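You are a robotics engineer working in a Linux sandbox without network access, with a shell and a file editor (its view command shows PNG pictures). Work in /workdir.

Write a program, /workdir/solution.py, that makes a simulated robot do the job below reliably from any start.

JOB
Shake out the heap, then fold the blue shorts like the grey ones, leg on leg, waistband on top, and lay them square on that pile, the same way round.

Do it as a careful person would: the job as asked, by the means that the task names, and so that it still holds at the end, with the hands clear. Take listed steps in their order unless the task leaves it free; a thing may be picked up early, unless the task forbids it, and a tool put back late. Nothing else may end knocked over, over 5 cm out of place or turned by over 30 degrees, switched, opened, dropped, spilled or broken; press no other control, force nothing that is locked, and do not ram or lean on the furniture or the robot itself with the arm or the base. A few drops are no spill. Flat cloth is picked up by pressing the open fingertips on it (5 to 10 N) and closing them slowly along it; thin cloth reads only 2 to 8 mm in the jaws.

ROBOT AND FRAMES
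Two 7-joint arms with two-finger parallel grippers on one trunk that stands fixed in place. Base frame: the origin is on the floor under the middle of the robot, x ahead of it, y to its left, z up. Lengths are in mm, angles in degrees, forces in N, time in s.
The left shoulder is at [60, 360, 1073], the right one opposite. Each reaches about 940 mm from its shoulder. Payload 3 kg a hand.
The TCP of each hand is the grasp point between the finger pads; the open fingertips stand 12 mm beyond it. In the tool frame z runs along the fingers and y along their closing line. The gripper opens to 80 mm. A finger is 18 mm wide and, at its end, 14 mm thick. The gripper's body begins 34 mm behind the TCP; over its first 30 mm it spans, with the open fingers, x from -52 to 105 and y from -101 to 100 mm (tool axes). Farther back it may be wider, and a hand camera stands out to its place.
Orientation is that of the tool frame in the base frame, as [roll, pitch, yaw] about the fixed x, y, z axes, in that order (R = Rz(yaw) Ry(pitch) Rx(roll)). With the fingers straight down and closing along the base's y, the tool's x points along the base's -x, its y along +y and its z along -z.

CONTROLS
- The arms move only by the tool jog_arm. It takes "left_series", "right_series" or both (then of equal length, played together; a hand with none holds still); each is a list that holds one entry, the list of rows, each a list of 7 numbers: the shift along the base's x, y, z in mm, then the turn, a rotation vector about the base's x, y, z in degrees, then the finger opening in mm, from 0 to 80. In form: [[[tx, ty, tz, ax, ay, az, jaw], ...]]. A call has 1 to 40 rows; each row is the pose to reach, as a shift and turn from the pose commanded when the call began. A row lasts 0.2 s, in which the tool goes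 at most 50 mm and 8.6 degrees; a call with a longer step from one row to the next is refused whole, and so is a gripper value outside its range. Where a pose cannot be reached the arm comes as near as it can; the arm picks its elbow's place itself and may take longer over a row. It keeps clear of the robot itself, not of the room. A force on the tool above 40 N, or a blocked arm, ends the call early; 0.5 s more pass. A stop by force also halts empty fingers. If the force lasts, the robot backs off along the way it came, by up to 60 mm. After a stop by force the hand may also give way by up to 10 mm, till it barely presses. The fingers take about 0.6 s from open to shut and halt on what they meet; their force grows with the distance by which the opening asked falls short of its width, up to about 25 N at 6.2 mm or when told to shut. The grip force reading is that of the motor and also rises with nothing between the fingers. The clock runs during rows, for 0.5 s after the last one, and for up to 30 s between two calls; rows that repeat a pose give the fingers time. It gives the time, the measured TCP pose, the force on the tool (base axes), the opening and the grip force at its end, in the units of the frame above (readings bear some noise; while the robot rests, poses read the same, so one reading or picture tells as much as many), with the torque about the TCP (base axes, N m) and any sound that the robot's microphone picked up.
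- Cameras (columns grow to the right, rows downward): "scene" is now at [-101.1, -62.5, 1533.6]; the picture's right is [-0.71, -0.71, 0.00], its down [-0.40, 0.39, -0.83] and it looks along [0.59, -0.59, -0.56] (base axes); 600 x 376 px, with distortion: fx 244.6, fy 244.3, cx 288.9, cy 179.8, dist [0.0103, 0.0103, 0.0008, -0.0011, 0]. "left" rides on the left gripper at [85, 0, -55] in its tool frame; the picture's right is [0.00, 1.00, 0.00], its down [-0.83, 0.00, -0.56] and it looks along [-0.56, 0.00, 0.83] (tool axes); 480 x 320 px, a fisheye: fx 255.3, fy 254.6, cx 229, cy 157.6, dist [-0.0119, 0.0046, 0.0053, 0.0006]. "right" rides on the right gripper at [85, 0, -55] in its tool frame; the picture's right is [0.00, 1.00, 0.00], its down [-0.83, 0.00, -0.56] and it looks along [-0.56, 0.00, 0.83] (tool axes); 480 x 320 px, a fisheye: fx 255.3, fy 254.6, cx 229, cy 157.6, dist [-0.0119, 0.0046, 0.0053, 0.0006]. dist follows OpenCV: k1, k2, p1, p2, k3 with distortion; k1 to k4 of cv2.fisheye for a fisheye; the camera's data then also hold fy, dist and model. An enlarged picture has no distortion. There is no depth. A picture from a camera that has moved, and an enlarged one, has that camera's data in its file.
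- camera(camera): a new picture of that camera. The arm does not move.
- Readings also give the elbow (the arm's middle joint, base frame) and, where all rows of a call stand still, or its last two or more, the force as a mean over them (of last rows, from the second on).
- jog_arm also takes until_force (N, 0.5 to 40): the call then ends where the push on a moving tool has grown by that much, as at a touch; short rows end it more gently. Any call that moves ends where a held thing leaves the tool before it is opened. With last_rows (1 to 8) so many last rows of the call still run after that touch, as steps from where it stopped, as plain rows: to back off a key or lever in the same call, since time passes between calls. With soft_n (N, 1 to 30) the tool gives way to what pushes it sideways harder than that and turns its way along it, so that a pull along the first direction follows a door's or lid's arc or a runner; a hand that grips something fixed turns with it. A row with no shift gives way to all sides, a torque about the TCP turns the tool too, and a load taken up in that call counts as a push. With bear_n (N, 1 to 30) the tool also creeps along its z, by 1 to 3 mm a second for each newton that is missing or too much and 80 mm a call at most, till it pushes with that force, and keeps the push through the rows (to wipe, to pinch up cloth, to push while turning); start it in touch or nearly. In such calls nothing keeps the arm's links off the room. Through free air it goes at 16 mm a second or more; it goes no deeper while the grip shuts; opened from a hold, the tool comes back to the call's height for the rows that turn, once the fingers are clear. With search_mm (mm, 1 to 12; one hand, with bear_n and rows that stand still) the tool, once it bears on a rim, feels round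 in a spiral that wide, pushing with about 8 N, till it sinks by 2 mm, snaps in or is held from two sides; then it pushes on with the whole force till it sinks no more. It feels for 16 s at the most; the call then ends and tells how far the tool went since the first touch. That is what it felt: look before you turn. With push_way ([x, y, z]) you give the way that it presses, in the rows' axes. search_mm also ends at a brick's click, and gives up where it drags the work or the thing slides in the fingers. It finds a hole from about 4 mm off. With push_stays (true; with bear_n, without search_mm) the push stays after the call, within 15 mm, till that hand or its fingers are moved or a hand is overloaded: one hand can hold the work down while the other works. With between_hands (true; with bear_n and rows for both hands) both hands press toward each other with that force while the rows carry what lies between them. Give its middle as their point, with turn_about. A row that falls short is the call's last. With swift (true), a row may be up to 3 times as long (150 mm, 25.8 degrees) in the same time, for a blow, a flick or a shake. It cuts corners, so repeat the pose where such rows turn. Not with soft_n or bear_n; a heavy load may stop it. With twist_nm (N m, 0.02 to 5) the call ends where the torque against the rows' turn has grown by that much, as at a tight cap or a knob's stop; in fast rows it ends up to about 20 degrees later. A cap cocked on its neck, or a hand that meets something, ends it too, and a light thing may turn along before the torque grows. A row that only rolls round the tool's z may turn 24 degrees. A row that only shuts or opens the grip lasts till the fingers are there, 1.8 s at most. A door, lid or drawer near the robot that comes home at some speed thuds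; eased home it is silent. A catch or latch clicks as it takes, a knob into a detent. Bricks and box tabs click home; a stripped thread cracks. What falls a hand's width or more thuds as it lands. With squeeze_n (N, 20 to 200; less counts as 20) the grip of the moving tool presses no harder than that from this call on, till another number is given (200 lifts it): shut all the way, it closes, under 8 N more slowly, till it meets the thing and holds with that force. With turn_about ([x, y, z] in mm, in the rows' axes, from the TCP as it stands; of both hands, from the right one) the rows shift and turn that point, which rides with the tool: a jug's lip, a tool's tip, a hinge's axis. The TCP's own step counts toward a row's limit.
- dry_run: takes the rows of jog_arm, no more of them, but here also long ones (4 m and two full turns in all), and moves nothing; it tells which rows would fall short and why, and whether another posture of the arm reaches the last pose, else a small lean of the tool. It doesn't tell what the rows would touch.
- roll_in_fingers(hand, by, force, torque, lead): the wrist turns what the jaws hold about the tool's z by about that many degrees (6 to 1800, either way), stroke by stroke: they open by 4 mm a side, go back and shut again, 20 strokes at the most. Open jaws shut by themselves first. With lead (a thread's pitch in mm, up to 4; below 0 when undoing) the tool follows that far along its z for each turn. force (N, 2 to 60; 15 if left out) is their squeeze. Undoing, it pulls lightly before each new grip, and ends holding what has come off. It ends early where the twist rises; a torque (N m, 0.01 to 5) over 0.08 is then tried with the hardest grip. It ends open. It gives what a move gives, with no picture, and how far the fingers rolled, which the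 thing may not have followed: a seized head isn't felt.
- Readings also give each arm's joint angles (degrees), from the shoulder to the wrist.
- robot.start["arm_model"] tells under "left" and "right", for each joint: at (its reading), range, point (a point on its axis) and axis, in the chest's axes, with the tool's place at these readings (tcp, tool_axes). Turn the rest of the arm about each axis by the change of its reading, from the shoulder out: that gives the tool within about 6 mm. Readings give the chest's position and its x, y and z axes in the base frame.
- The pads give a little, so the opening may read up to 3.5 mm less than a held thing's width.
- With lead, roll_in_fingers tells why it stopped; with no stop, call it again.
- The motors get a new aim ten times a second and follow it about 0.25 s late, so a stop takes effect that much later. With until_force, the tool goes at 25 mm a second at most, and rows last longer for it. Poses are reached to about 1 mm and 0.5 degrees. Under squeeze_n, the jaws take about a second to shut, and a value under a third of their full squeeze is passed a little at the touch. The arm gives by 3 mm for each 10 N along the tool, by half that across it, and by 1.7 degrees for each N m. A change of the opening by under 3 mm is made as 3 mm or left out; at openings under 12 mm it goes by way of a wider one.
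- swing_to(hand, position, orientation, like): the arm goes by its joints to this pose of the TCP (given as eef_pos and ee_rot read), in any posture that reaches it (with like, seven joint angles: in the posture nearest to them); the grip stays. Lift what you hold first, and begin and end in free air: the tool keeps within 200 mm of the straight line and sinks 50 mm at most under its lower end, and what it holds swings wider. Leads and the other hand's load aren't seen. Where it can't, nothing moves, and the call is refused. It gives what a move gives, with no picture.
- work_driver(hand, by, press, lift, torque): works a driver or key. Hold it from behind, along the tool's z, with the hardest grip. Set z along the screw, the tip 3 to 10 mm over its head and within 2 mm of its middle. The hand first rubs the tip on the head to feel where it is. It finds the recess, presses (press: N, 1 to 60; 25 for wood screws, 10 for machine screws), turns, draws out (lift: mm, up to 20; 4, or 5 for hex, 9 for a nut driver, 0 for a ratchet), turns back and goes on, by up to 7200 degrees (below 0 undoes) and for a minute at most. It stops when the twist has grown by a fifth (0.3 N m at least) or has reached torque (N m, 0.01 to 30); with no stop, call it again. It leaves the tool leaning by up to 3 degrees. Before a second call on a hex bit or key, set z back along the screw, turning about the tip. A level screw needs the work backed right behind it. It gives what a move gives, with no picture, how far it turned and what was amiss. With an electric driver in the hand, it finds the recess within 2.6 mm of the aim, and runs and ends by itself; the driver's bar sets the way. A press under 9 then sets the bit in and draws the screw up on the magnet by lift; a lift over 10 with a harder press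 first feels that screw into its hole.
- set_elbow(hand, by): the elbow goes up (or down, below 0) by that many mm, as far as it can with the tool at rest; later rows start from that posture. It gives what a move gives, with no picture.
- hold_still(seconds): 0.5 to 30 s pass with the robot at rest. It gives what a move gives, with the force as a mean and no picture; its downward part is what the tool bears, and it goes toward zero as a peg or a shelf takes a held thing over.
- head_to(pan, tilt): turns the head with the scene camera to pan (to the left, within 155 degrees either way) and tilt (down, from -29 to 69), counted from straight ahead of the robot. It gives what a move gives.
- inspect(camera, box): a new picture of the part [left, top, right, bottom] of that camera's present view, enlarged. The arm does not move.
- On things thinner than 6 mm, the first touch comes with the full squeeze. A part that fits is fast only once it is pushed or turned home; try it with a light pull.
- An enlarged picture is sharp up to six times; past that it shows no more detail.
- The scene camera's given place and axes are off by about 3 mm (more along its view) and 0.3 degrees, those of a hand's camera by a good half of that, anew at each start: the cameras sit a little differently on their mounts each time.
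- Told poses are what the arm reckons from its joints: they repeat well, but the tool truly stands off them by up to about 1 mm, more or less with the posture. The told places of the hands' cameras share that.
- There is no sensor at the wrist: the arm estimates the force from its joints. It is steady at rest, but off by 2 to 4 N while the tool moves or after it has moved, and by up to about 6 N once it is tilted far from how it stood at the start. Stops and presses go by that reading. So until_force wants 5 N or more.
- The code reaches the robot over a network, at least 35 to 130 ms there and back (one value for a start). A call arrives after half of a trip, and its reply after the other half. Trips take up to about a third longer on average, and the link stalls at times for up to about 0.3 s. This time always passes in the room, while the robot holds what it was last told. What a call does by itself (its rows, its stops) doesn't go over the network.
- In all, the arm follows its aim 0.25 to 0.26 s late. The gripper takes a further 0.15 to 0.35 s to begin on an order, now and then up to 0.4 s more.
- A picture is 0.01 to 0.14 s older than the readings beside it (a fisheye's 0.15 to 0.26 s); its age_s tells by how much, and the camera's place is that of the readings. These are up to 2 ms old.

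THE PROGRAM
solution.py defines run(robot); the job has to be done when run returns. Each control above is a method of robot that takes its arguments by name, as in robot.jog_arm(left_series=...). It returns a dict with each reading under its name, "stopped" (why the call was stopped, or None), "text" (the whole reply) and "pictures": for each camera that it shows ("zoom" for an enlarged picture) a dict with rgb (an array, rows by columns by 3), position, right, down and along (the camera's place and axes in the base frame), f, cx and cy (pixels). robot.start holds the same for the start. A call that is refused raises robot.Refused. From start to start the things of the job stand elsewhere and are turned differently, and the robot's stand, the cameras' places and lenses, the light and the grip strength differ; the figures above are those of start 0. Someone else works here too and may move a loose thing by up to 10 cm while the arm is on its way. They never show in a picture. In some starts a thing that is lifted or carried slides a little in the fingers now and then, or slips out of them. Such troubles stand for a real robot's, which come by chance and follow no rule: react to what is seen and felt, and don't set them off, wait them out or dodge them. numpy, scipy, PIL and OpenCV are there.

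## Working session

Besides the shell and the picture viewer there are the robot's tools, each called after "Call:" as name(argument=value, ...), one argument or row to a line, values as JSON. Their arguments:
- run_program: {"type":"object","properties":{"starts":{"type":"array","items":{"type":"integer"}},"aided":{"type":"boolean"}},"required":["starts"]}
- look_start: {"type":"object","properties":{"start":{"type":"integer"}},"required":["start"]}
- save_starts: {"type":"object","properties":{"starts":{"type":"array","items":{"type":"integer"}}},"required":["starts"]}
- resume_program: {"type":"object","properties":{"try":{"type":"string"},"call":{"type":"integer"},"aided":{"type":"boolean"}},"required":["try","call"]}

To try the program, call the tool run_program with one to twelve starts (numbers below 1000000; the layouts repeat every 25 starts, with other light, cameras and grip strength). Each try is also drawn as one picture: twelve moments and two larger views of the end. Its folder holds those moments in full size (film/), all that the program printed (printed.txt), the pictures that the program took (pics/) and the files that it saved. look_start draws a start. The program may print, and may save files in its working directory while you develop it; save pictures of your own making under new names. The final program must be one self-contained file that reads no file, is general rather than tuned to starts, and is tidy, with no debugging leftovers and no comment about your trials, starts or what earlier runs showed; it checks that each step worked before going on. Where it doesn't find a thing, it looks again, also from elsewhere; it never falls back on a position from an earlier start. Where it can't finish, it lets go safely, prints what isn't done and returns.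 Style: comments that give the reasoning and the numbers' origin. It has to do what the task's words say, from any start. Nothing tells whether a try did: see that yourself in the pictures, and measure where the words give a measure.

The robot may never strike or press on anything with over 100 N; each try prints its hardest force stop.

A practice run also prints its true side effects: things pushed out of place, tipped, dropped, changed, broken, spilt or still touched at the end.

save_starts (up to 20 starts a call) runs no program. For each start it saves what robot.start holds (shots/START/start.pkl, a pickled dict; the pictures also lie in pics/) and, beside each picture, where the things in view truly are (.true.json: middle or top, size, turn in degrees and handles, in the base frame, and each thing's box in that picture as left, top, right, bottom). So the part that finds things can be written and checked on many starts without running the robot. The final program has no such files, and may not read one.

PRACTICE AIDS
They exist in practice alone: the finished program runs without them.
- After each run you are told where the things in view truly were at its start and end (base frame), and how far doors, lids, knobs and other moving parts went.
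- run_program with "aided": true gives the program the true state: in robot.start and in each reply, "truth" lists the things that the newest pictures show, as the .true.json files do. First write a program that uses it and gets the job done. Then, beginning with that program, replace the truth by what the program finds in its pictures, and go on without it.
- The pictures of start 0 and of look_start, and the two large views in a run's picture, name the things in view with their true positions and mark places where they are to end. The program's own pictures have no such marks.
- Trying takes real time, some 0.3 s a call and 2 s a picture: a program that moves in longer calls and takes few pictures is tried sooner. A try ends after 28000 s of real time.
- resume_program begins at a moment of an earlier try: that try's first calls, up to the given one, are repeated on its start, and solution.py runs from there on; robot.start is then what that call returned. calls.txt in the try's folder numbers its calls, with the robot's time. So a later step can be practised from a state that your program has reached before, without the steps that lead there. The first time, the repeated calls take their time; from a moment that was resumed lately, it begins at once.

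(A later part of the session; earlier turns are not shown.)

View /workdir/v1.png

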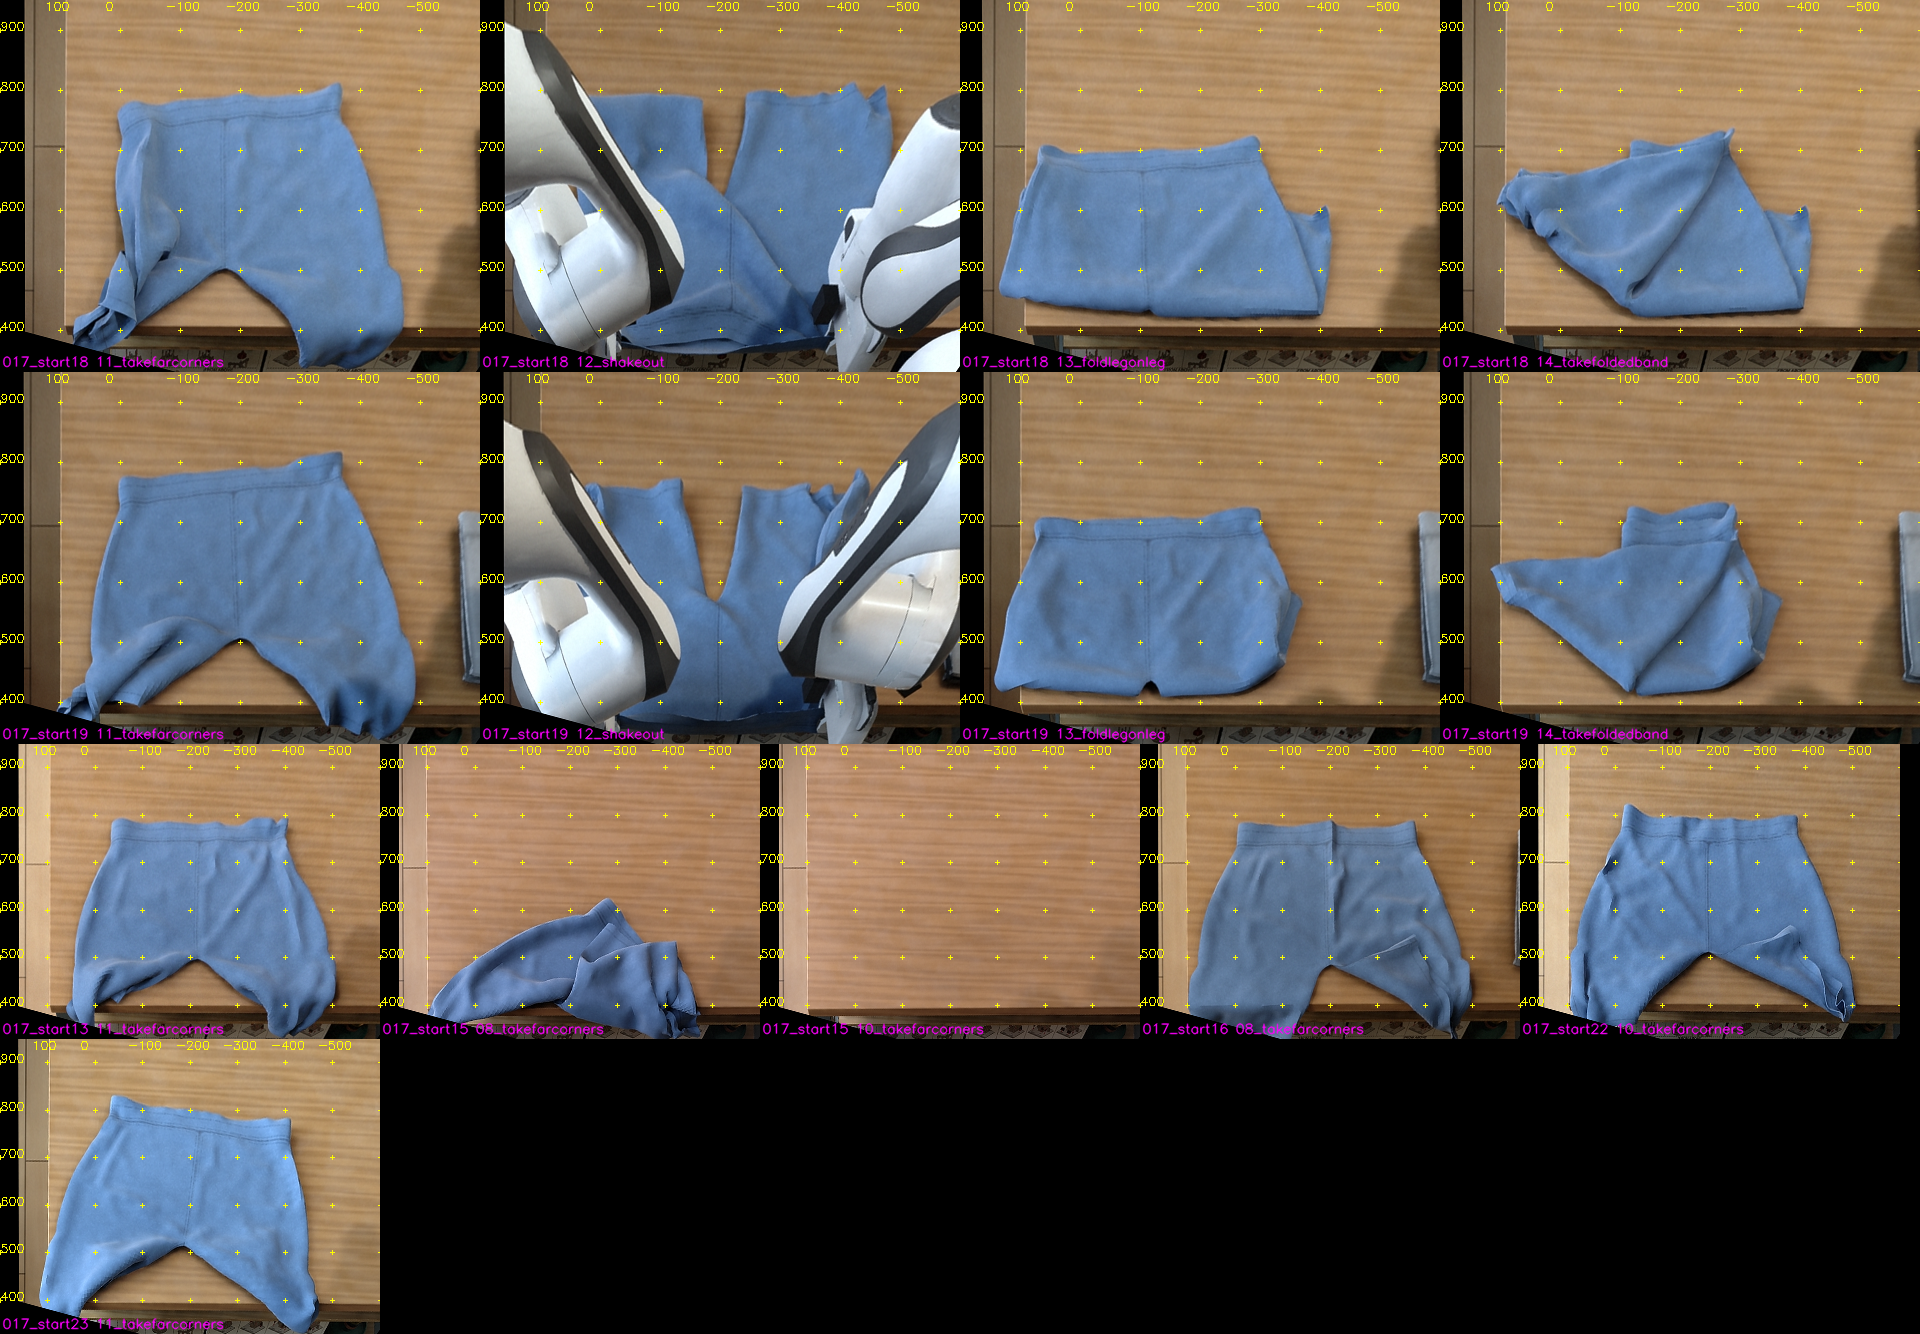

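```bash
cd /workdir; ls; ls dev; wc -l dev/*.py; cat dev/main.py
```

```text
dev
m_right.png
m_scene.png
pics
runs
shots
solution.py
start0
v1.png
v2.png
v3.png
base.py
chain.py
dbg.py
e1.py
e2.py
e3.py
e4.py
e5.py
e6.py
e7.py
e8.py
e9.py
holds.py
kin.py
lib.py
lib1.py
m.py
main.py
mock.py
v17.py
viz.py
   65 dev/base.py
   44 dev/chain.py
   41 dev/dbg.py
   18 dev/e1.py
   15 dev/e2.py
   14 dev/e3.py
   60 dev/e4.py
   23 dev/e5.py
   65 dev/e6.py
  101 dev/e7.py
   17 dev/e8.py
   91 dev/e9.py
   14 dev/holds.py
   33 dev/kin.py
  186 dev/lib.py
  193 dev/lib1.py
   20 dev/m.py
  651 dev/main.py
   85 dev/mock.py
    6 dev/v17.py
   47 dev/viz.py
 1789 total
"""Shake out the blue shorts, fold them like the grey ones and lay them on that pile."""
import cv2
import numpy as np
from scipy import ndimage as ndi
from scipy.interpolate import CubicHermiteSpline
from scipy.optimize import minimize
from scipy.spatial.transform import Rotation as Rot, Slerp

LEFT, RIGHT = HANDS = ('left', 'right')
SHOULDER = {LEFT: np.array([60, 360, 1073.]), RIGHT: np.array([60, -360, 1073.])}
OUTWARD = {LEFT: 1, RIGHT: -1}
PARK = {LEFT: [480, 280, 1000, -90, 0, 0], RIGHT: [480, -600, 1000, 90, 0, 0]}
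WRIST_NEAR, WRIST_FAR = 262, 694

TABLE = 745.
TABLE_X, TABLE_Y = (405, 1185), (-1075, 100)
PILE_TOP = TABLE + 32
OUTLINE = np.array([(-131, 140), (131, 140), (131, -44), (69, -65), (66, -140), (-95, -140), (-131, -122)], float)

SEAM_DROP = 25
BAND_BITE = 20, 70
TILT = 0
DRAG_HEIGHT = 65
DRAG_BITE = 13, 46


class Trouble(Exception):
    """A step did not work; the text says how that showed."""


# ---------------------------------------------------------------- geometry

def unit(v):
    return np.asarray(v, float) / np.linalg.norm(v)


def bearing(v):
    return float(np.degrees(np.arctan2(v[1], v[0])))


def along(angle):
    return np.array([np.cos(np.radians(angle)), np.sin(np.radians(angle))])


def axes(angle):
    return np.array([along(angle), along(angle + 90)])


def wrap(angle, period=360.):
    return (angle + period / 2) % period - period / 2


def frame(angles):
    a = np.atleast_2d(angles).astype(float)
    return (Rot.from_euler('z', a[:, :1], degrees=True) * Rot.from_euler('y', 180, degrees=True)
            * Rot.from_euler('XY', a[:, 1:] * [1, -1], degrees=True))


def wrist_distance(hand, place, fingers):
    centre = place - 207 * fingers - SHOULDER[hand]
    ahead = (centre * fingers).sum(-1)
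    return np.hypot(ahead, np.linalg.norm(centre - ahead[..., None] * fingers, axis=-1) - 88)


def reachable_turns(hand, poses):
    turns, places = frame(poses[:, 3:]), poses[:, :3]
    fingers = turns.apply([0, 0, 1])
    out = (places - SHOULDER[hand]) * [1, 1, 0]
    axis = np.cross(out / np.linalg.norm(out, axis=1)[:, None], [0, 0, 1])
    way = np.where(wrist_distance(hand, places, fingers) < WRIST_NEAR, -1, 1)
    lean = (way[:, None] * np.radians(np.arange(0, 70, .25)))[..., None]
    leaned = (fingers[:, None] * np.cos(lean) + np.cross(axis, fingers)[:, None] * np.sin(lean)
              + (axis * (axis * fingers).sum(1)[:, None])[:, None] * (1 - np.cos(lean)))
    reach = wrist_distance(hand, places[:, None], leaned)
    lack = np.maximum(reach - WRIST_FAR, WRIST_NEAR - reach).clip(0) + 25 * abs(lean[..., 0]) * (reach > WRIST_FAR)
    return Rot.from_rotvec(axis * lean[np.arange(len(poses)), lack.argmin(1)]) * turns


def side_lean(hand, spot, yaw, tip, least=0):
    place = np.array([*spot, TABLE + 14])
    sides = np.arange(least, 22.) if least or along(yaw) @ (place - SHOULDER[hand])[:2] > 0 else -np.arange(38.)
    fingers = frame(np.c_[np.full_like(sides, yaw), np.full_like(sides, tip), sides]).apply([0, 0, 1])
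    reach = wrist_distance(hand, place, fingers)
    if reach.min() > WRIST_FAR + 12:
        raise Trouble(f'the cloth at {np.round(spot)} is out of the {hand} hand\'s reach')
    return sides[np.maximum(reach, WRIST_FAR - 2).argmin()]


# ---------------------------------------------------------------- arms

class Arms:
    def __init__(self, robot):
        self.robot, self.state = robot, robot.start
        self.jaw = {h: 0. if self.width(h) < 15 else min(80., round(self.width(h))) for h in HANDS}
        self.angles = {h: np.array([wrap(bearing(-self.turn(h).apply([1, 0, 0])) + 45 * OUTWARD[h])
                                    - 45 * OUTWARD[h], 0, 0]) for h in HANDS}

    def place(self, hand):
        return np.array(self.state[hand + '_eef_pos'], float)

    def turn(self, hand):
        return Rot.from_euler('xyz', self.state[hand + '_ee_rot'], degrees=True)

    def width(self, hand):
        return self.state[hand + '_width']

    def holds(self, hand):
        return self.jaw[hand] == 0 and self.width(hand) > .8

    def span(self):
        return float(np.linalg.norm(self.place(LEFT) - self.place(RIGHT)))

    def check_hold(self, hands):
        for hand in hands:
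            if not self.holds(hand):
                raise Trouble(f'the {hand} hand has lost the cloth')

    def play(self, tracks, **options):
        series = {}
        for hand, (places, turns, jaws) in tracks.items():
            rows = np.c_[places - self.place(hand), (turns * self.turn(hand).inv()).as_rotvec(degrees=True), jaws]
            series[hand + '_series'] = [rows.tolist()]
            self.jaw[hand] = jaws[-1]
        self.state = self.robot.jog_arm(**series, **options)
        return self.state['stopped']

    def shift(self, offsets, jaws=None, **options):
        return self.play({h: (self.place(h) + np.array(o, float), Rot.concatenate([self.turn(h)] * len(o)),
                              np.full(len(o), self.jaw[h]) if jaws is None else np.array(jaws, float))
                          for h, o in offsets.items()}, **options)

    def go(self, ways, speed=45., jaw=None):
        fine = {}
        for hand, way in ways.items():
            knots = [np.r_[self.place(hand), self.angles[hand]]]
            for point in [way] if np.isscalar(way[0]) else way:
                knots.append(np.r_[point, knots[-1][len(point):]])
            t = np.linspace(0, len(knots) - 1, 20 * len(knots) - 19)
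            poses = np.stack([np.interp(t, np.arange(len(knots)), c) for c in np.transpose(knots)], 1)
            turns = reachable_turns(hand, poses)
            start_error = (self.turn(hand) * turns[0].inv()).as_rotvec()
            fine[hand] = poses, Rot.from_rotvec(np.outer((1 - t).clip(0), start_error)) * turns
        needs = [np.maximum(np.linalg.norm(np.diff(poses[:, :3], axis=0), axis=1) / speed,
                            np.degrees((turns[1:] * turns[:-1].inv()).magnitude()) / 8.2)
                 for poses, turns in fine.values()]
        clock = np.r_[0, np.cumsum(np.max(needs, 0) + 1e-6)]
        count = int(np.ceil(clock[-1]))
        steps = np.r_[.35, .7, np.ones(count - 2), .7, .35] if count > 2 else np.ones(count)
        times = np.minimum(np.cumsum(steps) / steps.sum() * clock[-1], clock[-1])
        for first in range(0, len(times), 39):
            part = times[max(first - 1, 0):first + 39]
            poses = {h: np.stack([np.interp(part, clock, c) for c in fine[h][0].T], 1) for h in fine}
            stopped = self.play({h: (poses[h][:, :3], Slerp(clock, fine[h][1])(part),
                                     np.full(len(part), float(self.jaw[h] if jaw is None else jaw))) for h in fine})
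            for hand in fine:
                self.angles[hand] = poses[hand][-1, 3:]
            if stopped:
                raise Trouble(stopped[:90])
            for hand in fine:
                if np.linalg.norm(poses[hand][-1, :3] - self.place(hand)) > 15:
                    raise Trouble(f'the {hand} arm fell short of {poses[hand][-1].round()}')

    def both(self, points, middle=None, span=None, speed=45.):
        middle = (self.place(LEFT)[1] + self.place(RIGHT)[1]) / 2 if middle is None else middle
        span = self.span() if span is None else span
        self.go({h: [[x, middle + OUTWARD[h] * span / 2, TABLE + z] for x, z in points] for h in HANDS}, speed)
        self.check_hold(HANDS)

    def park(self, hands=HANDS):
        self.go({h: [[*self.place(h)[:2], max(self.place(h)[2], TABLE + 130)], PARK[h]] for h in hands}, jaw=80)

    def fingertip_height(self, hand):
        half = self.width(hand) / 2 + 14
        corners = self.turn(hand).apply([[x, y, 12] for x in (-9, 9) for y in (-half, half)])
        return self.place(hand)[2] + corners[:, 2].min() - TABLE

    def pinch(self, hand, press):
        opening = self.jaw[hand]
        for _ in range(3):
            self.shift({hand: [[0, 0, -4 * i] for i in range(1, 13)]}, until_force=5)
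            touch = self.place(hand)[2]
            if self.fingertip_height(hand) < 1.2 and not self.angles[hand][1]:
                relief = .6 + .3 * max(self.state[hand + '_contact_force'][2], 0)
                stopped = self.shift({hand: [[0, 0, relief]] * 4}, [opening, 0, 0, 0], squeeze_n=30)
            else:
                stopped = self.shift({hand: [[0, 0, 0]] * 4}, [opening, 0, 0, 0], squeeze_n=30,
                                     bear_n=press, push_way=[0, 0, -1])
            if not stopped:
                break
            if self.width(hand) < 25:
                self.shift({hand: [[0, 0, 1]] * 2}, [0, 0], squeeze_n=30)
                break
            self.shift({hand: [[0, 0, max(2, touch + 10 - self.place(hand)[2])]]}, [opening])
        return self.holds(hand)

    def take(self, grips, opening, press, ground=TABLE):
        """grips[hand] = (spot, yaw, tip, least side lean)"""
        ways = {}
        for hand, (spot, yaw, tip, least) in grips.items():
            angles = [yaw, tip, side_lean(hand, spot, yaw, tip, least)]
            ways[hand] = [[*self.place(hand)[:2], max(self.place(hand)[2], ground + 100)],
                          [*spot, ground + 110, *angles], [*spot, ground + 36, *angles]]
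        self.go(ways, jaw=opening)
        return [hand for hand in grips if not self.pinch(hand, press)]

    def release(self, hands, opening=80, away=(0, 0, 100)):
        self.shift({h: [[0, 0, 0]] for h in hands}, [opening])
        self.go({h: self.place(h) + away for h in hands})

    def shake(self, hands, way=(.5, 0, .85)):
        offsets = [np.multiply(way, a) for a in (40, 40, -40, -40, 40, 40, 0, 0)]
        self.shift({h: offsets for h in hands}, swift=True)
        self.check_hold(hands)

    def tighten(self, most, ease):
        self.shift({h: [[0, OUTWARD[h] * 5 * i, 0] for i in range(1, most // 10 + 1)] for h in HANDS}, until_force=6)
        taut = self.span()
        self.check_hold(HANDS)
        self.shift({h: [[0, -OUTWARD[h] * ease, 0]] for h in HANDS})
        return taut

    def hold_up(self, x, middle, height, span):
        gap = (self.place(LEFT) - self.place(RIGHT))[:2]
        span = min(span, np.linalg.norm(gap) - 10)
        self.go({h: [[*(self.place(h)[:2] - OUTWARD[h] * .03 * gap), max(self.place(h)[2], TABLE + 130)],
                     [x, middle + OUTWARD[h] * span / 2, TABLE + height,
                      self.angles[h][0] + wrap(90 - bearing(gap)), 0, max(self.angles[h][2], 0)]] for h in HANDS})
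        self.check_hold(HANDS)


# ---------------------------------------------------------------- eyes

def project(picture, points):
    offset = np.asarray(points, float) - picture['position']
    x, y, z = (offset @ np.array(picture[k]) for k in ('right', 'down', 'along'))
    k = picture.get('dist')
    if picture.get('model') == 'fisheye':
        radius = np.hypot(x, y) + 1e-9
        angle = np.arctan2(radius, z)
        scale = angle * np.polyval([*k[::-1], 1], angle ** 2) / radius
        u, v = x * scale, y * scale
    else:
        u, v = x / np.maximum(z, 1e-3), y / np.maximum(z, 1e-3)
        if k is not None and len(k) == 5:
            r2 = u * u + v * v
            gain = np.polyval([k[4], k[1], k[0], 1], r2)
            u, v = (u * gain + 2 * k[2] * u * v + k[3] * (r2 + 2 * u * u),
                    v * gain + k[2] * (r2 + 2 * v * v) + 2 * k[3] * u * v)
    return np.stack([picture['f'] * u + picture['cx'], picture.get('fy', picture['f']) * v + picture['cy']], -1)


def blueness(picture, points):
    pixels = np.clip(project(picture, points), -1e4, 1e4).astype(np.float32)
    rgb = cv2.GaussianBlur(picture['rgb'].astype(np.float32), (0, 0), .8) + 3
    return cv2.remap(np.log(rgb[..., 2] / rgb[..., 0]), pixels[..., 0], pixels[..., 1], cv2.INTER_LINEAR,
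                     borderValue=np.nan)


def plane(xs, ys, z, step=2.):
    x, y = np.meshgrid(np.arange(*xs, step), np.arange(*ys, step), indexing='ij')
    return np.stack([x, y, np.full_like(x, z)], -1)


def largest(mask):
    labels, count = ndi.label(ndi.binary_opening(mask))
    if not count:
        return labels > 0
    return ndi.binary_fill_holes(labels == 1 + np.bincount(labels.ravel())[1:].argmax())


def tip_of(points, way, inset):
    reach = points @ way
    tip = points[reach > reach.max() - 6].mean(0)
    inward = unit(points[np.linalg.norm(points - tip, axis=1) < 60].mean(0) - tip)
    return tip + inset * inward, bearing(-inward)


def far_corners(points):
    heading = 0.
    for depth in 120, 70, 70:
        ahead = points @ along(heading)
        far = points[ahead > ahead.max() - depth]
        left, right = (far[(far @ along(heading + turn)).argmax()] for turn in (35, -35))
        heading = np.clip(wrap(bearing(left - right) - 90), -35, 35)
    return left, right


def outline_contrast(score, corner, step, pose):
    edges = np.roll(OUTLINE, -1, 0) - OUTLINE
    total = 0.
    for start, edge in zip(OUTLINE, edges):
        normal = unit([edge[1], -edge[0]])
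        line = start + np.arange(2, np.linalg.norm(edge), 4)[:, None] * unit(edge)
        for depth in np.arange(-11, 12, 2):
            cells = ((line + depth * normal) @ axes(pose[2]) + pose[:2] - corner) / step
            total += np.sign(depth) * ndi.map_coordinates(score, cells.T, order=1).sum()
    return total / (6 * np.linalg.norm(edges, axis=1).sum() / 4)


def fit_outline(score, grid, headings):
    """Pose (x, y, heading) of the folded outline in a map that is 1 on the garment and 0 beside it."""
    corner, step = grid[0, 0, :2], grid[1, 0, 0] - grid[0, 0, 0]
    coarse, best = score[::2, ::2].astype(np.float32), (-np.inf,)
    half = int(215 / step / 2)
    for heading in headings:
        shape = np.zeros((2 * half + 1,) * 2, np.uint8)
        cv2.fillPoly(shape, [np.round((OUTLINE @ axes(heading))[:, ::-1] / step / 2 + half).astype(np.int32)], 1)
        rim = ndi.binary_dilation(shape, iterations=5) & ~shape.astype(bool)
        match = cv2.filter2D(coarse, -1, shape / shape.sum() - rim / rim.sum(), borderType=cv2.BORDER_CONSTANT)
        cell = np.unravel_index(match.argmax(), match.shape)
        best = max(best, (match[cell], *(corner + 2 * step * np.array(cell)), heading))
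    start = np.array(best[1:])
    fine = minimize(lambda pose: -outline_contrast(score, corner, step, pose), start, method='Nelder-Mead',
                    options=dict(initial_simplex=np.vstack([start, start + np.diag([5, 5, 2])]), xatol=.2, fatol=1e-3))
    return fine.x, -fine.fun


class Eyes:
    def __init__(self, robot, arms):
        self.robot, self.arms = robot, arms
        self.scene = robot.start['pictures'].get('scene')
        self.grey = {}

    def turn_head(self, pan, tilt=42):
        self.arms.state = self.robot.head_to(pan=pan, tilt=tilt)
        self.scene = self.robot.camera(camera='scene')['pictures']['scene']
        if 'scene' not in self.grey:
            colour = blueness(self.scene, plane(TABLE_X, TABLE_Y, TABLE, 4))
            wood = np.nanpercentile(colour, 30)
            self.grey['scene'] = np.median(colour[(colour > wood + .45) & (colour < wood + .9)])

    def zoom(self, points):
        pixels = project(self.scene, points.reshape(-1, 3))
        box = np.clip([pixels.min(0), pixels.max(0)], 0, self.scene['rgb'].shape[1::-1])
        return self.robot.inspect(camera='scene', box=box.astype(int).ravel().tolist())['pictures']['zoom']

    def blue(self, grid):
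        mask = largest(blueness(self.zoom(grid), grid) > self.grey['scene'] + .22)
        if mask.sum() < 500:
            raise Trouble('the blue shorts are not in view')
        return mask

    def on_table(self, height=3, xs=(TABLE_X[0] + 2, 1000), ys=(-650, 160)):
        grid = plane(xs, ys, TABLE + height)
        return grid[self.blue(grid)][:, :2]

    def hanging(self, top, across, half_width):
        """Outline of cloth that hangs from the point top: rows of (offset along across, drop)."""
        drop, offset = np.meshgrid(np.arange(0, top[2] - TABLE + 60, 3), np.arange(-half_width, half_width, 3.),
                                   indexing='ij')
        mask = self.blue(top + offset[..., None] * [*across, 0] - drop[..., None] * [0, 0, 1])
        return np.c_[offset[mask], drop[mask]]

    def from_above(self, spot, height):
        yaw = bearing(spot - SHOULDER[RIGHT][:2]) + 180
        camera = frame([yaw, 0, -24]).apply([85, 0, -55])[0]
        lifted = [*self.arms.place(RIGHT)[:2], max(self.arms.place(RIGHT)[2], TABLE + 150)]
        self.arms.go({RIGHT: [lifted, [*(np.r_[spot, TABLE + 440] - camera), yaw, 0, -24]]}, jaw=80)
        picture = self.robot.camera(camera=RIGHT)['pictures'][RIGHT]
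        grid = plane((max(spot[0] - 300, TABLE_X[0] - 20), spot[0] + 300), (spot[1] - 330, spot[1] + 330), height)
        return grid, blueness(picture, grid)

    def pile(self):
        for spot in np.array([[620., -740], [620, -450], [800, -700]]):
            for _ in range(3):
                grid, colour = self.from_above(spot, PILE_TOP)
                wood = np.nanpercentile(colour, 30)
                colour = np.nan_to_num(colour, nan=wood) - wood
                score = np.clip(colour / .55, 0, 1) * (ndi.uniform_filter(colour > 1.05, 25, float) < .8)
                pose, contrast = fit_outline(score, grid, range(-180, 180, 4))
                if contrast < .3:
                    break
                if np.linalg.norm(pose[:2] - spot) < 60:
                    self.grey[RIGHT] = wood + np.median(colour[np.linalg.norm(grid[..., :2] - pose[:2], axis=-1) < 90])
                    print(f'pile at {pose.round(1)}, contrast {contrast:.2f}')
                    return pose
                spot = pose[:2]
        raise Trouble('the grey pile is not to be seen')

    def folded(self, spot, height):
        grid, colour = self.from_above(np.array(spot, float), height)
        mask = largest(colour > self.grey[RIGHT] + .22)
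        if mask.sum() < 500:
            raise Trouble('the blue shorts are not in view')
        pose, _ = fit_outline(mask.astype(float), grid, range(-32, 33, 4))
        return pose, grid[mask][:, :2]


# ---------------------------------------------------------------- shaking out

def take_tip(arms, eyes, hand, way):
    for inset in 25, 40, 55:
        spot, yaw = tip_of(eyes.on_table(), np.array(way), inset)
        usual = 0 if way[0] else -90 * OUTWARD[hand]
        if not arms.take({hand: (spot, usual + wrap(yaw - usual, 180), 0, 0)}, 70, 6):
            return
        arms.release([hand], away=(0, 0, 150))
    raise Trouble('a corner of the shorts could not be pinched')


def take_heap(arms, eyes):
    for height in 65, 0, 0:
        arms.go({LEFT: PARK[LEFT], RIGHT: [*PARK[RIGHT][:3], 0, 0, 0]}, jaw=80)
        grid = plane((TABLE_X[0] + 2, 1100), (-700, 160), TABLE + (45 if height else 8))
        mask = eyes.blue(grid)
        depth = ndi.distance_transform_edt(mask)
        spot = grid[depth > .8 * depth.max()][:, :2].mean(0)
        if height:
            arms.go({RIGHT: [*spot, TABLE + 155, 0, 0, 0]})
            arms.go({RIGHT: [*spot, TABLE + height]}, 25)
            arms.shift({RIGHT: [[0, 0, 0]]}, [0], squeeze_n=30)
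        else:
            arms.take({RIGHT: (spot, 0, 0, 0)}, 80, 6)
        if arms.holds(RIGHT):
            return
        arms.release([RIGHT])
    raise Trouble('the heap could not be gripped')


def hang(arms, eyes, y, height):
    arms.go({RIGHT: [arms.place(RIGHT) + [0, 0, 150], [570, y, TABLE + height, 90, 0, 0]]})
    arms.shake([RIGHT], (0, 0, 1))
    top = arms.place(RIGHT)
    across = along(bearing(top - eyes.scene['position']) + 90)
    length = min(eyes.hanging(top, across, 250)[:, 1].max(), height)
    print(f'hanging from one hand: {length:.0f} mm long')
    return length


def find_two_corners(arms, eyes):
    take_heap(arms, eyes)
    length = hang(arms, eyes, -20, 535)
    for _ in range(3):
        arms.go({RIGHT: [[570, arms.place(RIGHT)[1], TABLE + length - 30], [570, -430, TABLE + 70]]}, 35)
        arms.release([RIGHT], away=(0, 0, 120))
        take_tip(arms, eyes, RIGHT, (0, 1))
        length = hang(arms, eyes, 50, 705)
        if length > 560:
            arms.go({RIGHT: [[570, 50, TABLE + length - 50], [570, -530, TABLE + 240]]}, 35)
            return take_tip(arms, eyes, LEFT, (0, 1))
    raise Trouble('the shorts do not hang out to their length')


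def hold_by_hems(arms, eyes, ease):
    for _ in range(3):
        arms.hold_up(*((480, -210, 475) if ease < 10 else (520, -200, 505)), 470)
        taut = arms.tighten(260, ease)
        arms.shake(HANDS)
        outline = eyes.hanging((arms.place(LEFT) + arms.place(RIGHT)) / 2, (0, 1), 400)
        bottom = np.ptp(outline[outline[:, 1] > outline[:, 1].max() - 100, 0])
        print(f'two corners held: {taut:.0f} mm apart, {bottom:.0f} mm wide at the bottom')
        if taut < 480:
            break
        if bottom > 245 and taut > 550:
            return taut
        arms.both([(410, 470), (440, 420), (820, 55)], 80 - arms.span() / 2, speed=35)
        spot, _ = tip_of(eyes.on_table(), np.array([-1, 0]), 0)
        hand = min(HANDS, key=lambda h: abs(arms.place(h)[1] - spot[1]))
        arms.release([hand])
        take_tip(arms, eyes, hand, (-1, 0))
        ease = 45
    raise Trouble('the two hems could not be found')


def edge_grips(left, right, inset):
    across = unit(left - right)
    heading = wrap(bearing(across) - 90)
    return {hand: (corner - inset * along(heading) - OUTWARD[hand] * 18 * across,
                   heading - 90 * OUTWARD[hand], 4 * OUTWARD[hand], 0)
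            for hand, corner in ((LEFT, left), (RIGHT, right))}


def take_far_corners(arms, eyes, least_width, height=3):
    for deeper in 0, 10, 20:
        left, right = far_corners(eyes.on_table(height))
        width = np.linalg.norm(left - right)
        print(f'far corners {left} {right}: {width:.0f} mm apart')
        if width < least_width:
            raise Trouble(f'the far edge is only {width:.0f} mm wide')
        if not arms.take(edge_grips(left, right, 20 + deeper), 70, 10):
            return width
        arms.release(HANDS)
        arms.park()
    raise Trouble('the corners could not be pinched')


def lay_open(arms, x_end, z_end, middle, span=None):
    arms.both([(800, 480), (770, 390), (600, 310), (x_end + 20, 120), (x_end, z_end)], middle, span, 35)


def shake_out(arms, eyes):
    find_two_corners(arms, eyes)
    for _ in range(3):
        taut = hold_by_hems(arms, eyes, 5 if _ == 0 else 45)
        lay_open(arms, 400, 60, 85 - (taut - 90) / 2, taut - 90)
        arms.release(HANDS)
        arms.park()
        width = take_far_corners(arms, eyes, 220)
        arms.hold_up(480, -190, 525, 300)
        taut = arms.tighten(90, 3)
        arms.shake(HANDS)
        print(f'waistband held: {taut:.0f} mm between the hands')
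        lay_open(arms, 355, 45, -190)
        eyes.on_table()
        if 340 < width < 400 and 315 < taut < 365:
            return
        arms.both([(320, 45)])
        arms.release(HANDS)
        arms.park()
        take_far_corners(arms, eyes, 380)
    raise Trouble('the waistband does not come out straight')


# ---------------------------------------------------------------- folding

def fold_leg_on_leg(arms, eyes):
    arms.both([(330, 200), (315, 279)], -115, speed=35)
    arms.both([(412, 256), (484, 228), (579, 160), (657, 75), (685, 28)], speed=30)
    arms.release(HANDS, 50, (20, 0, 90))
    for deeper in 0, 10, 20:
        arms.park()
        points = eyes.on_table(5)
        left, right = far_corners(points)
        across = unit(left - right)
        heading = wrap(bearing(across) - 90)
        print(f'waistband lies {np.linalg.norm(left - right):.0f} mm wide at {left} {right}')
        ahead, aside = axes(heading) @ (points - (left + right) / 2).T
        reach = aside[abs(ahead + SEAM_DROP) < 6].max() - 13 - deeper
        middle = (left + right) / 2 - SEAM_DROP * along(heading)
        if not arms.take({RIGHT: (middle + reach * across, heading, 0, 0)}, 50, 6):
            break
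        arms.release([RIGHT])
    else:
        raise Trouble('the side seam could not be pinched')
    arc = [[*(middle + (14 + (reach - 14) * np.cos(t)) * across - 70 * np.sin(t) * along(heading)), TABLE + 36 + 115 * np.sin(t),
            heading, -20 * t / np.pi, 0] for t in np.linspace(0, np.pi, 9)]
    arms.go({RIGHT: arc}, 30)
    arms.check_hold([RIGHT])
    arms.release([RIGHT], 40, (*(-30 * across), 90))
    arms.park([RIGHT])


def take_folded_band(arms, eyes):
    inset, opening = BAND_BITE
    for deeper in 0, 8, 16:
        fold, ends = far_corners(eyes.on_table(8))
        width = np.linalg.norm(fold - ends)
        print(f'folded waistband: {width:.0f} mm wide at {fold} {ends}')
        if not 150 < width < 230:
            raise Trouble(f'the folded waistband is {width:.0f} mm wide')
        grips = edge_grips(fold, ends, inset + deeper)
        if not any(arms.take({hand: (*grips[hand][:3], 17)}, opening, 10) for hand in (RIGHT, LEFT)):
            return
        arms.release(HANDS, 60)
        arms.park()
    raise Trouble('the folded waistband could not be pinched')


def fold_across(arms, eyes):
    end = np.array([700, -70.])

    def carry(points, span, speed=45):
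        arms.go({h: [[end[0] + x, end[1] - (h == RIGHT) * span * np.cos(np.radians(tilt)),
                      TABLE + z + (h == RIGHT) * span * np.sin(np.radians(tilt)), -90 * OUTWARD[h], 0, 17]
                     for x, z, tilt in points] for h in HANDS}, speed)
        arms.check_hold(HANDS)

    arms.go({h: arms.place(h) + [-30, 0, 115] for h in HANDS})
    carry([(-180, 525, 0)], np.linalg.norm((arms.place(LEFT) - arms.place(RIGHT))[:2]) - 4)
    span = arms.tighten(40, 3) - 6
    print(f'folded waistband held: {span:.0f} mm between the hands')
    if TILT:
        carry([(-180, 525, TILT)], span)
    arms.shake(HANDS)
    carry([(85, 490, TILT)], span)
    eyes.hanging((arms.place(LEFT) + arms.place(RIGHT)) / 2, (0, 1), 300)
    carry([(80, 440, TILT), (35, 380, TILT), (-130, 300, TILT / 2), (-335, 250, 0)], span, 30)
    eyes.robot.camera(camera=RIGHT)
    carry([(-245, 230, 0), (-180, 205, 0), (-95, 145, 0), (-25, 70, 0), (0, 28, 0)], span, 25)
    arms.release(HANDS, 50, (20, 0, 90))
    arms.park([LEFT])
    return end + [-110, -125]


def misfit(points, pose):
    local = (points - pose[:2]) @ axes(pose[2]).T
    low, high = np.percentile(local, [.1, 99.9], axis=0)
    return np.r_[OUTLINE.min(0) - low, high - OUTLINE.max(0)]


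def drag_onto_pile(arms, eyes, spot):
    pile = eyes.pile()
    pose, points = eyes.folded(spot, TABLE + 10)
    print(f'folded shorts at {pose.round(1)}, edges out by {misfit(points, pose).round()} (near, right, far, left)')
    eyes.turn_head(-40)
    eyes.zoom(plane((pile[0] - 220, pile[0] + 220), (pile[1] - 220, pile[1] + 320), PILE_TOP))
    local = (points - pose[:2]) @ axes(pose[2]).T
    inset, opening = DRAG_BITE
    grip = np.array([-10, local[abs(local[:, 0] + 10) < 6, 1].min() + inset])
    if arms.take({RIGHT: (pose[:2] + grip @ axes(pose[2]), pose[2], -4, 0)}, opening, 10):
        raise Trouble('the folded shorts could not be pinched')
    arm = grip - [-20, 13]
    hitch = np.linalg.norm(arm) + 10300 / np.linalg.norm(arm)
    first, last = pose[2] + bearing(arm), pile[2] + bearing(arm)
    goal = pile[:2] + grip @ axes(pile[2])
    ends = [arms.place(RIGHT)[:2] - hitch * along(first), goal - (hitch + 30) * along(last)]
    length = np.linalg.norm(ends[1] - ends[0])
    curve = CubicHermiteSpline([0, 1], ends, [length * along(first), length * along(last)])
    way = []
    for t in np.linspace(0, 1, 17):
        turn = wrap(bearing(curve(t, 1)) - first)
        way.append([*(curve(t) + hitch * along(first + turn)), TABLE + DRAG_HEIGHT, pose[2] + turn, 0, 0])
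    view = plane((pile[0] - 220, pile[0] + 220), (pile[1] - 220, pile[1] + 500), PILE_TOP)
    arms.go({RIGHT: way[:10]}, 20)
    eyes.zoom(view)
    arms.go({RIGHT: way[10:] + [[*goal, PILE_TOP + 30]]}, 20)
    arms.check_hold([RIGHT])
    eyes.zoom(view)
    arms.release([RIGHT], opening, (*(20 * along(last)), 110))
    pose, points = eyes.folded(pile[:2], PILE_TOP + 8)
    print(f'on the pile: off by {(pose - pile).round(1)}, edges out by {misfit(points, pile).round()}')
    arms.go({RIGHT: [560, -280, 1050, 90, 0, 0]})
    eyes.zoom(view)


def put_down(arms):
    if all(arms.holds(h) for h in HANDS):
        arms.shift({LEFT: [[0, 0, 0]]}, [80])
    for hand in sorted(HANDS, key=arms.holds):
        if arms.holds(hand):
            arms.go({hand: [arms.place(hand) + [0, 0, 100], [560, -100, TABLE + 680, -90 * OUTWARD[hand], 0, 0],
                            [640, -140, TABLE + 500], [640, -200, TABLE + 110]]})
            arms.release([hand])
        arms.park([hand])


def run(robot):
    arms = Arms(robot)
    eyes = Eyes(robot, arms)
    eyes.turn_head(-15)
    for _ in range(ATTEMPTS):
        try:
            shake_out(arms, eyes)
            fold_leg_on_leg(arms, eyes)
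            take_folded_band(arms, eyes)
            drag_onto_pile(arms, eyes, fold_across(arms, eyes))
            return
        except (Trouble, robot.Refused) as trouble:
            print('trouble:', trouble)
            put_down(arms)
ATTEMPTS = 3
```

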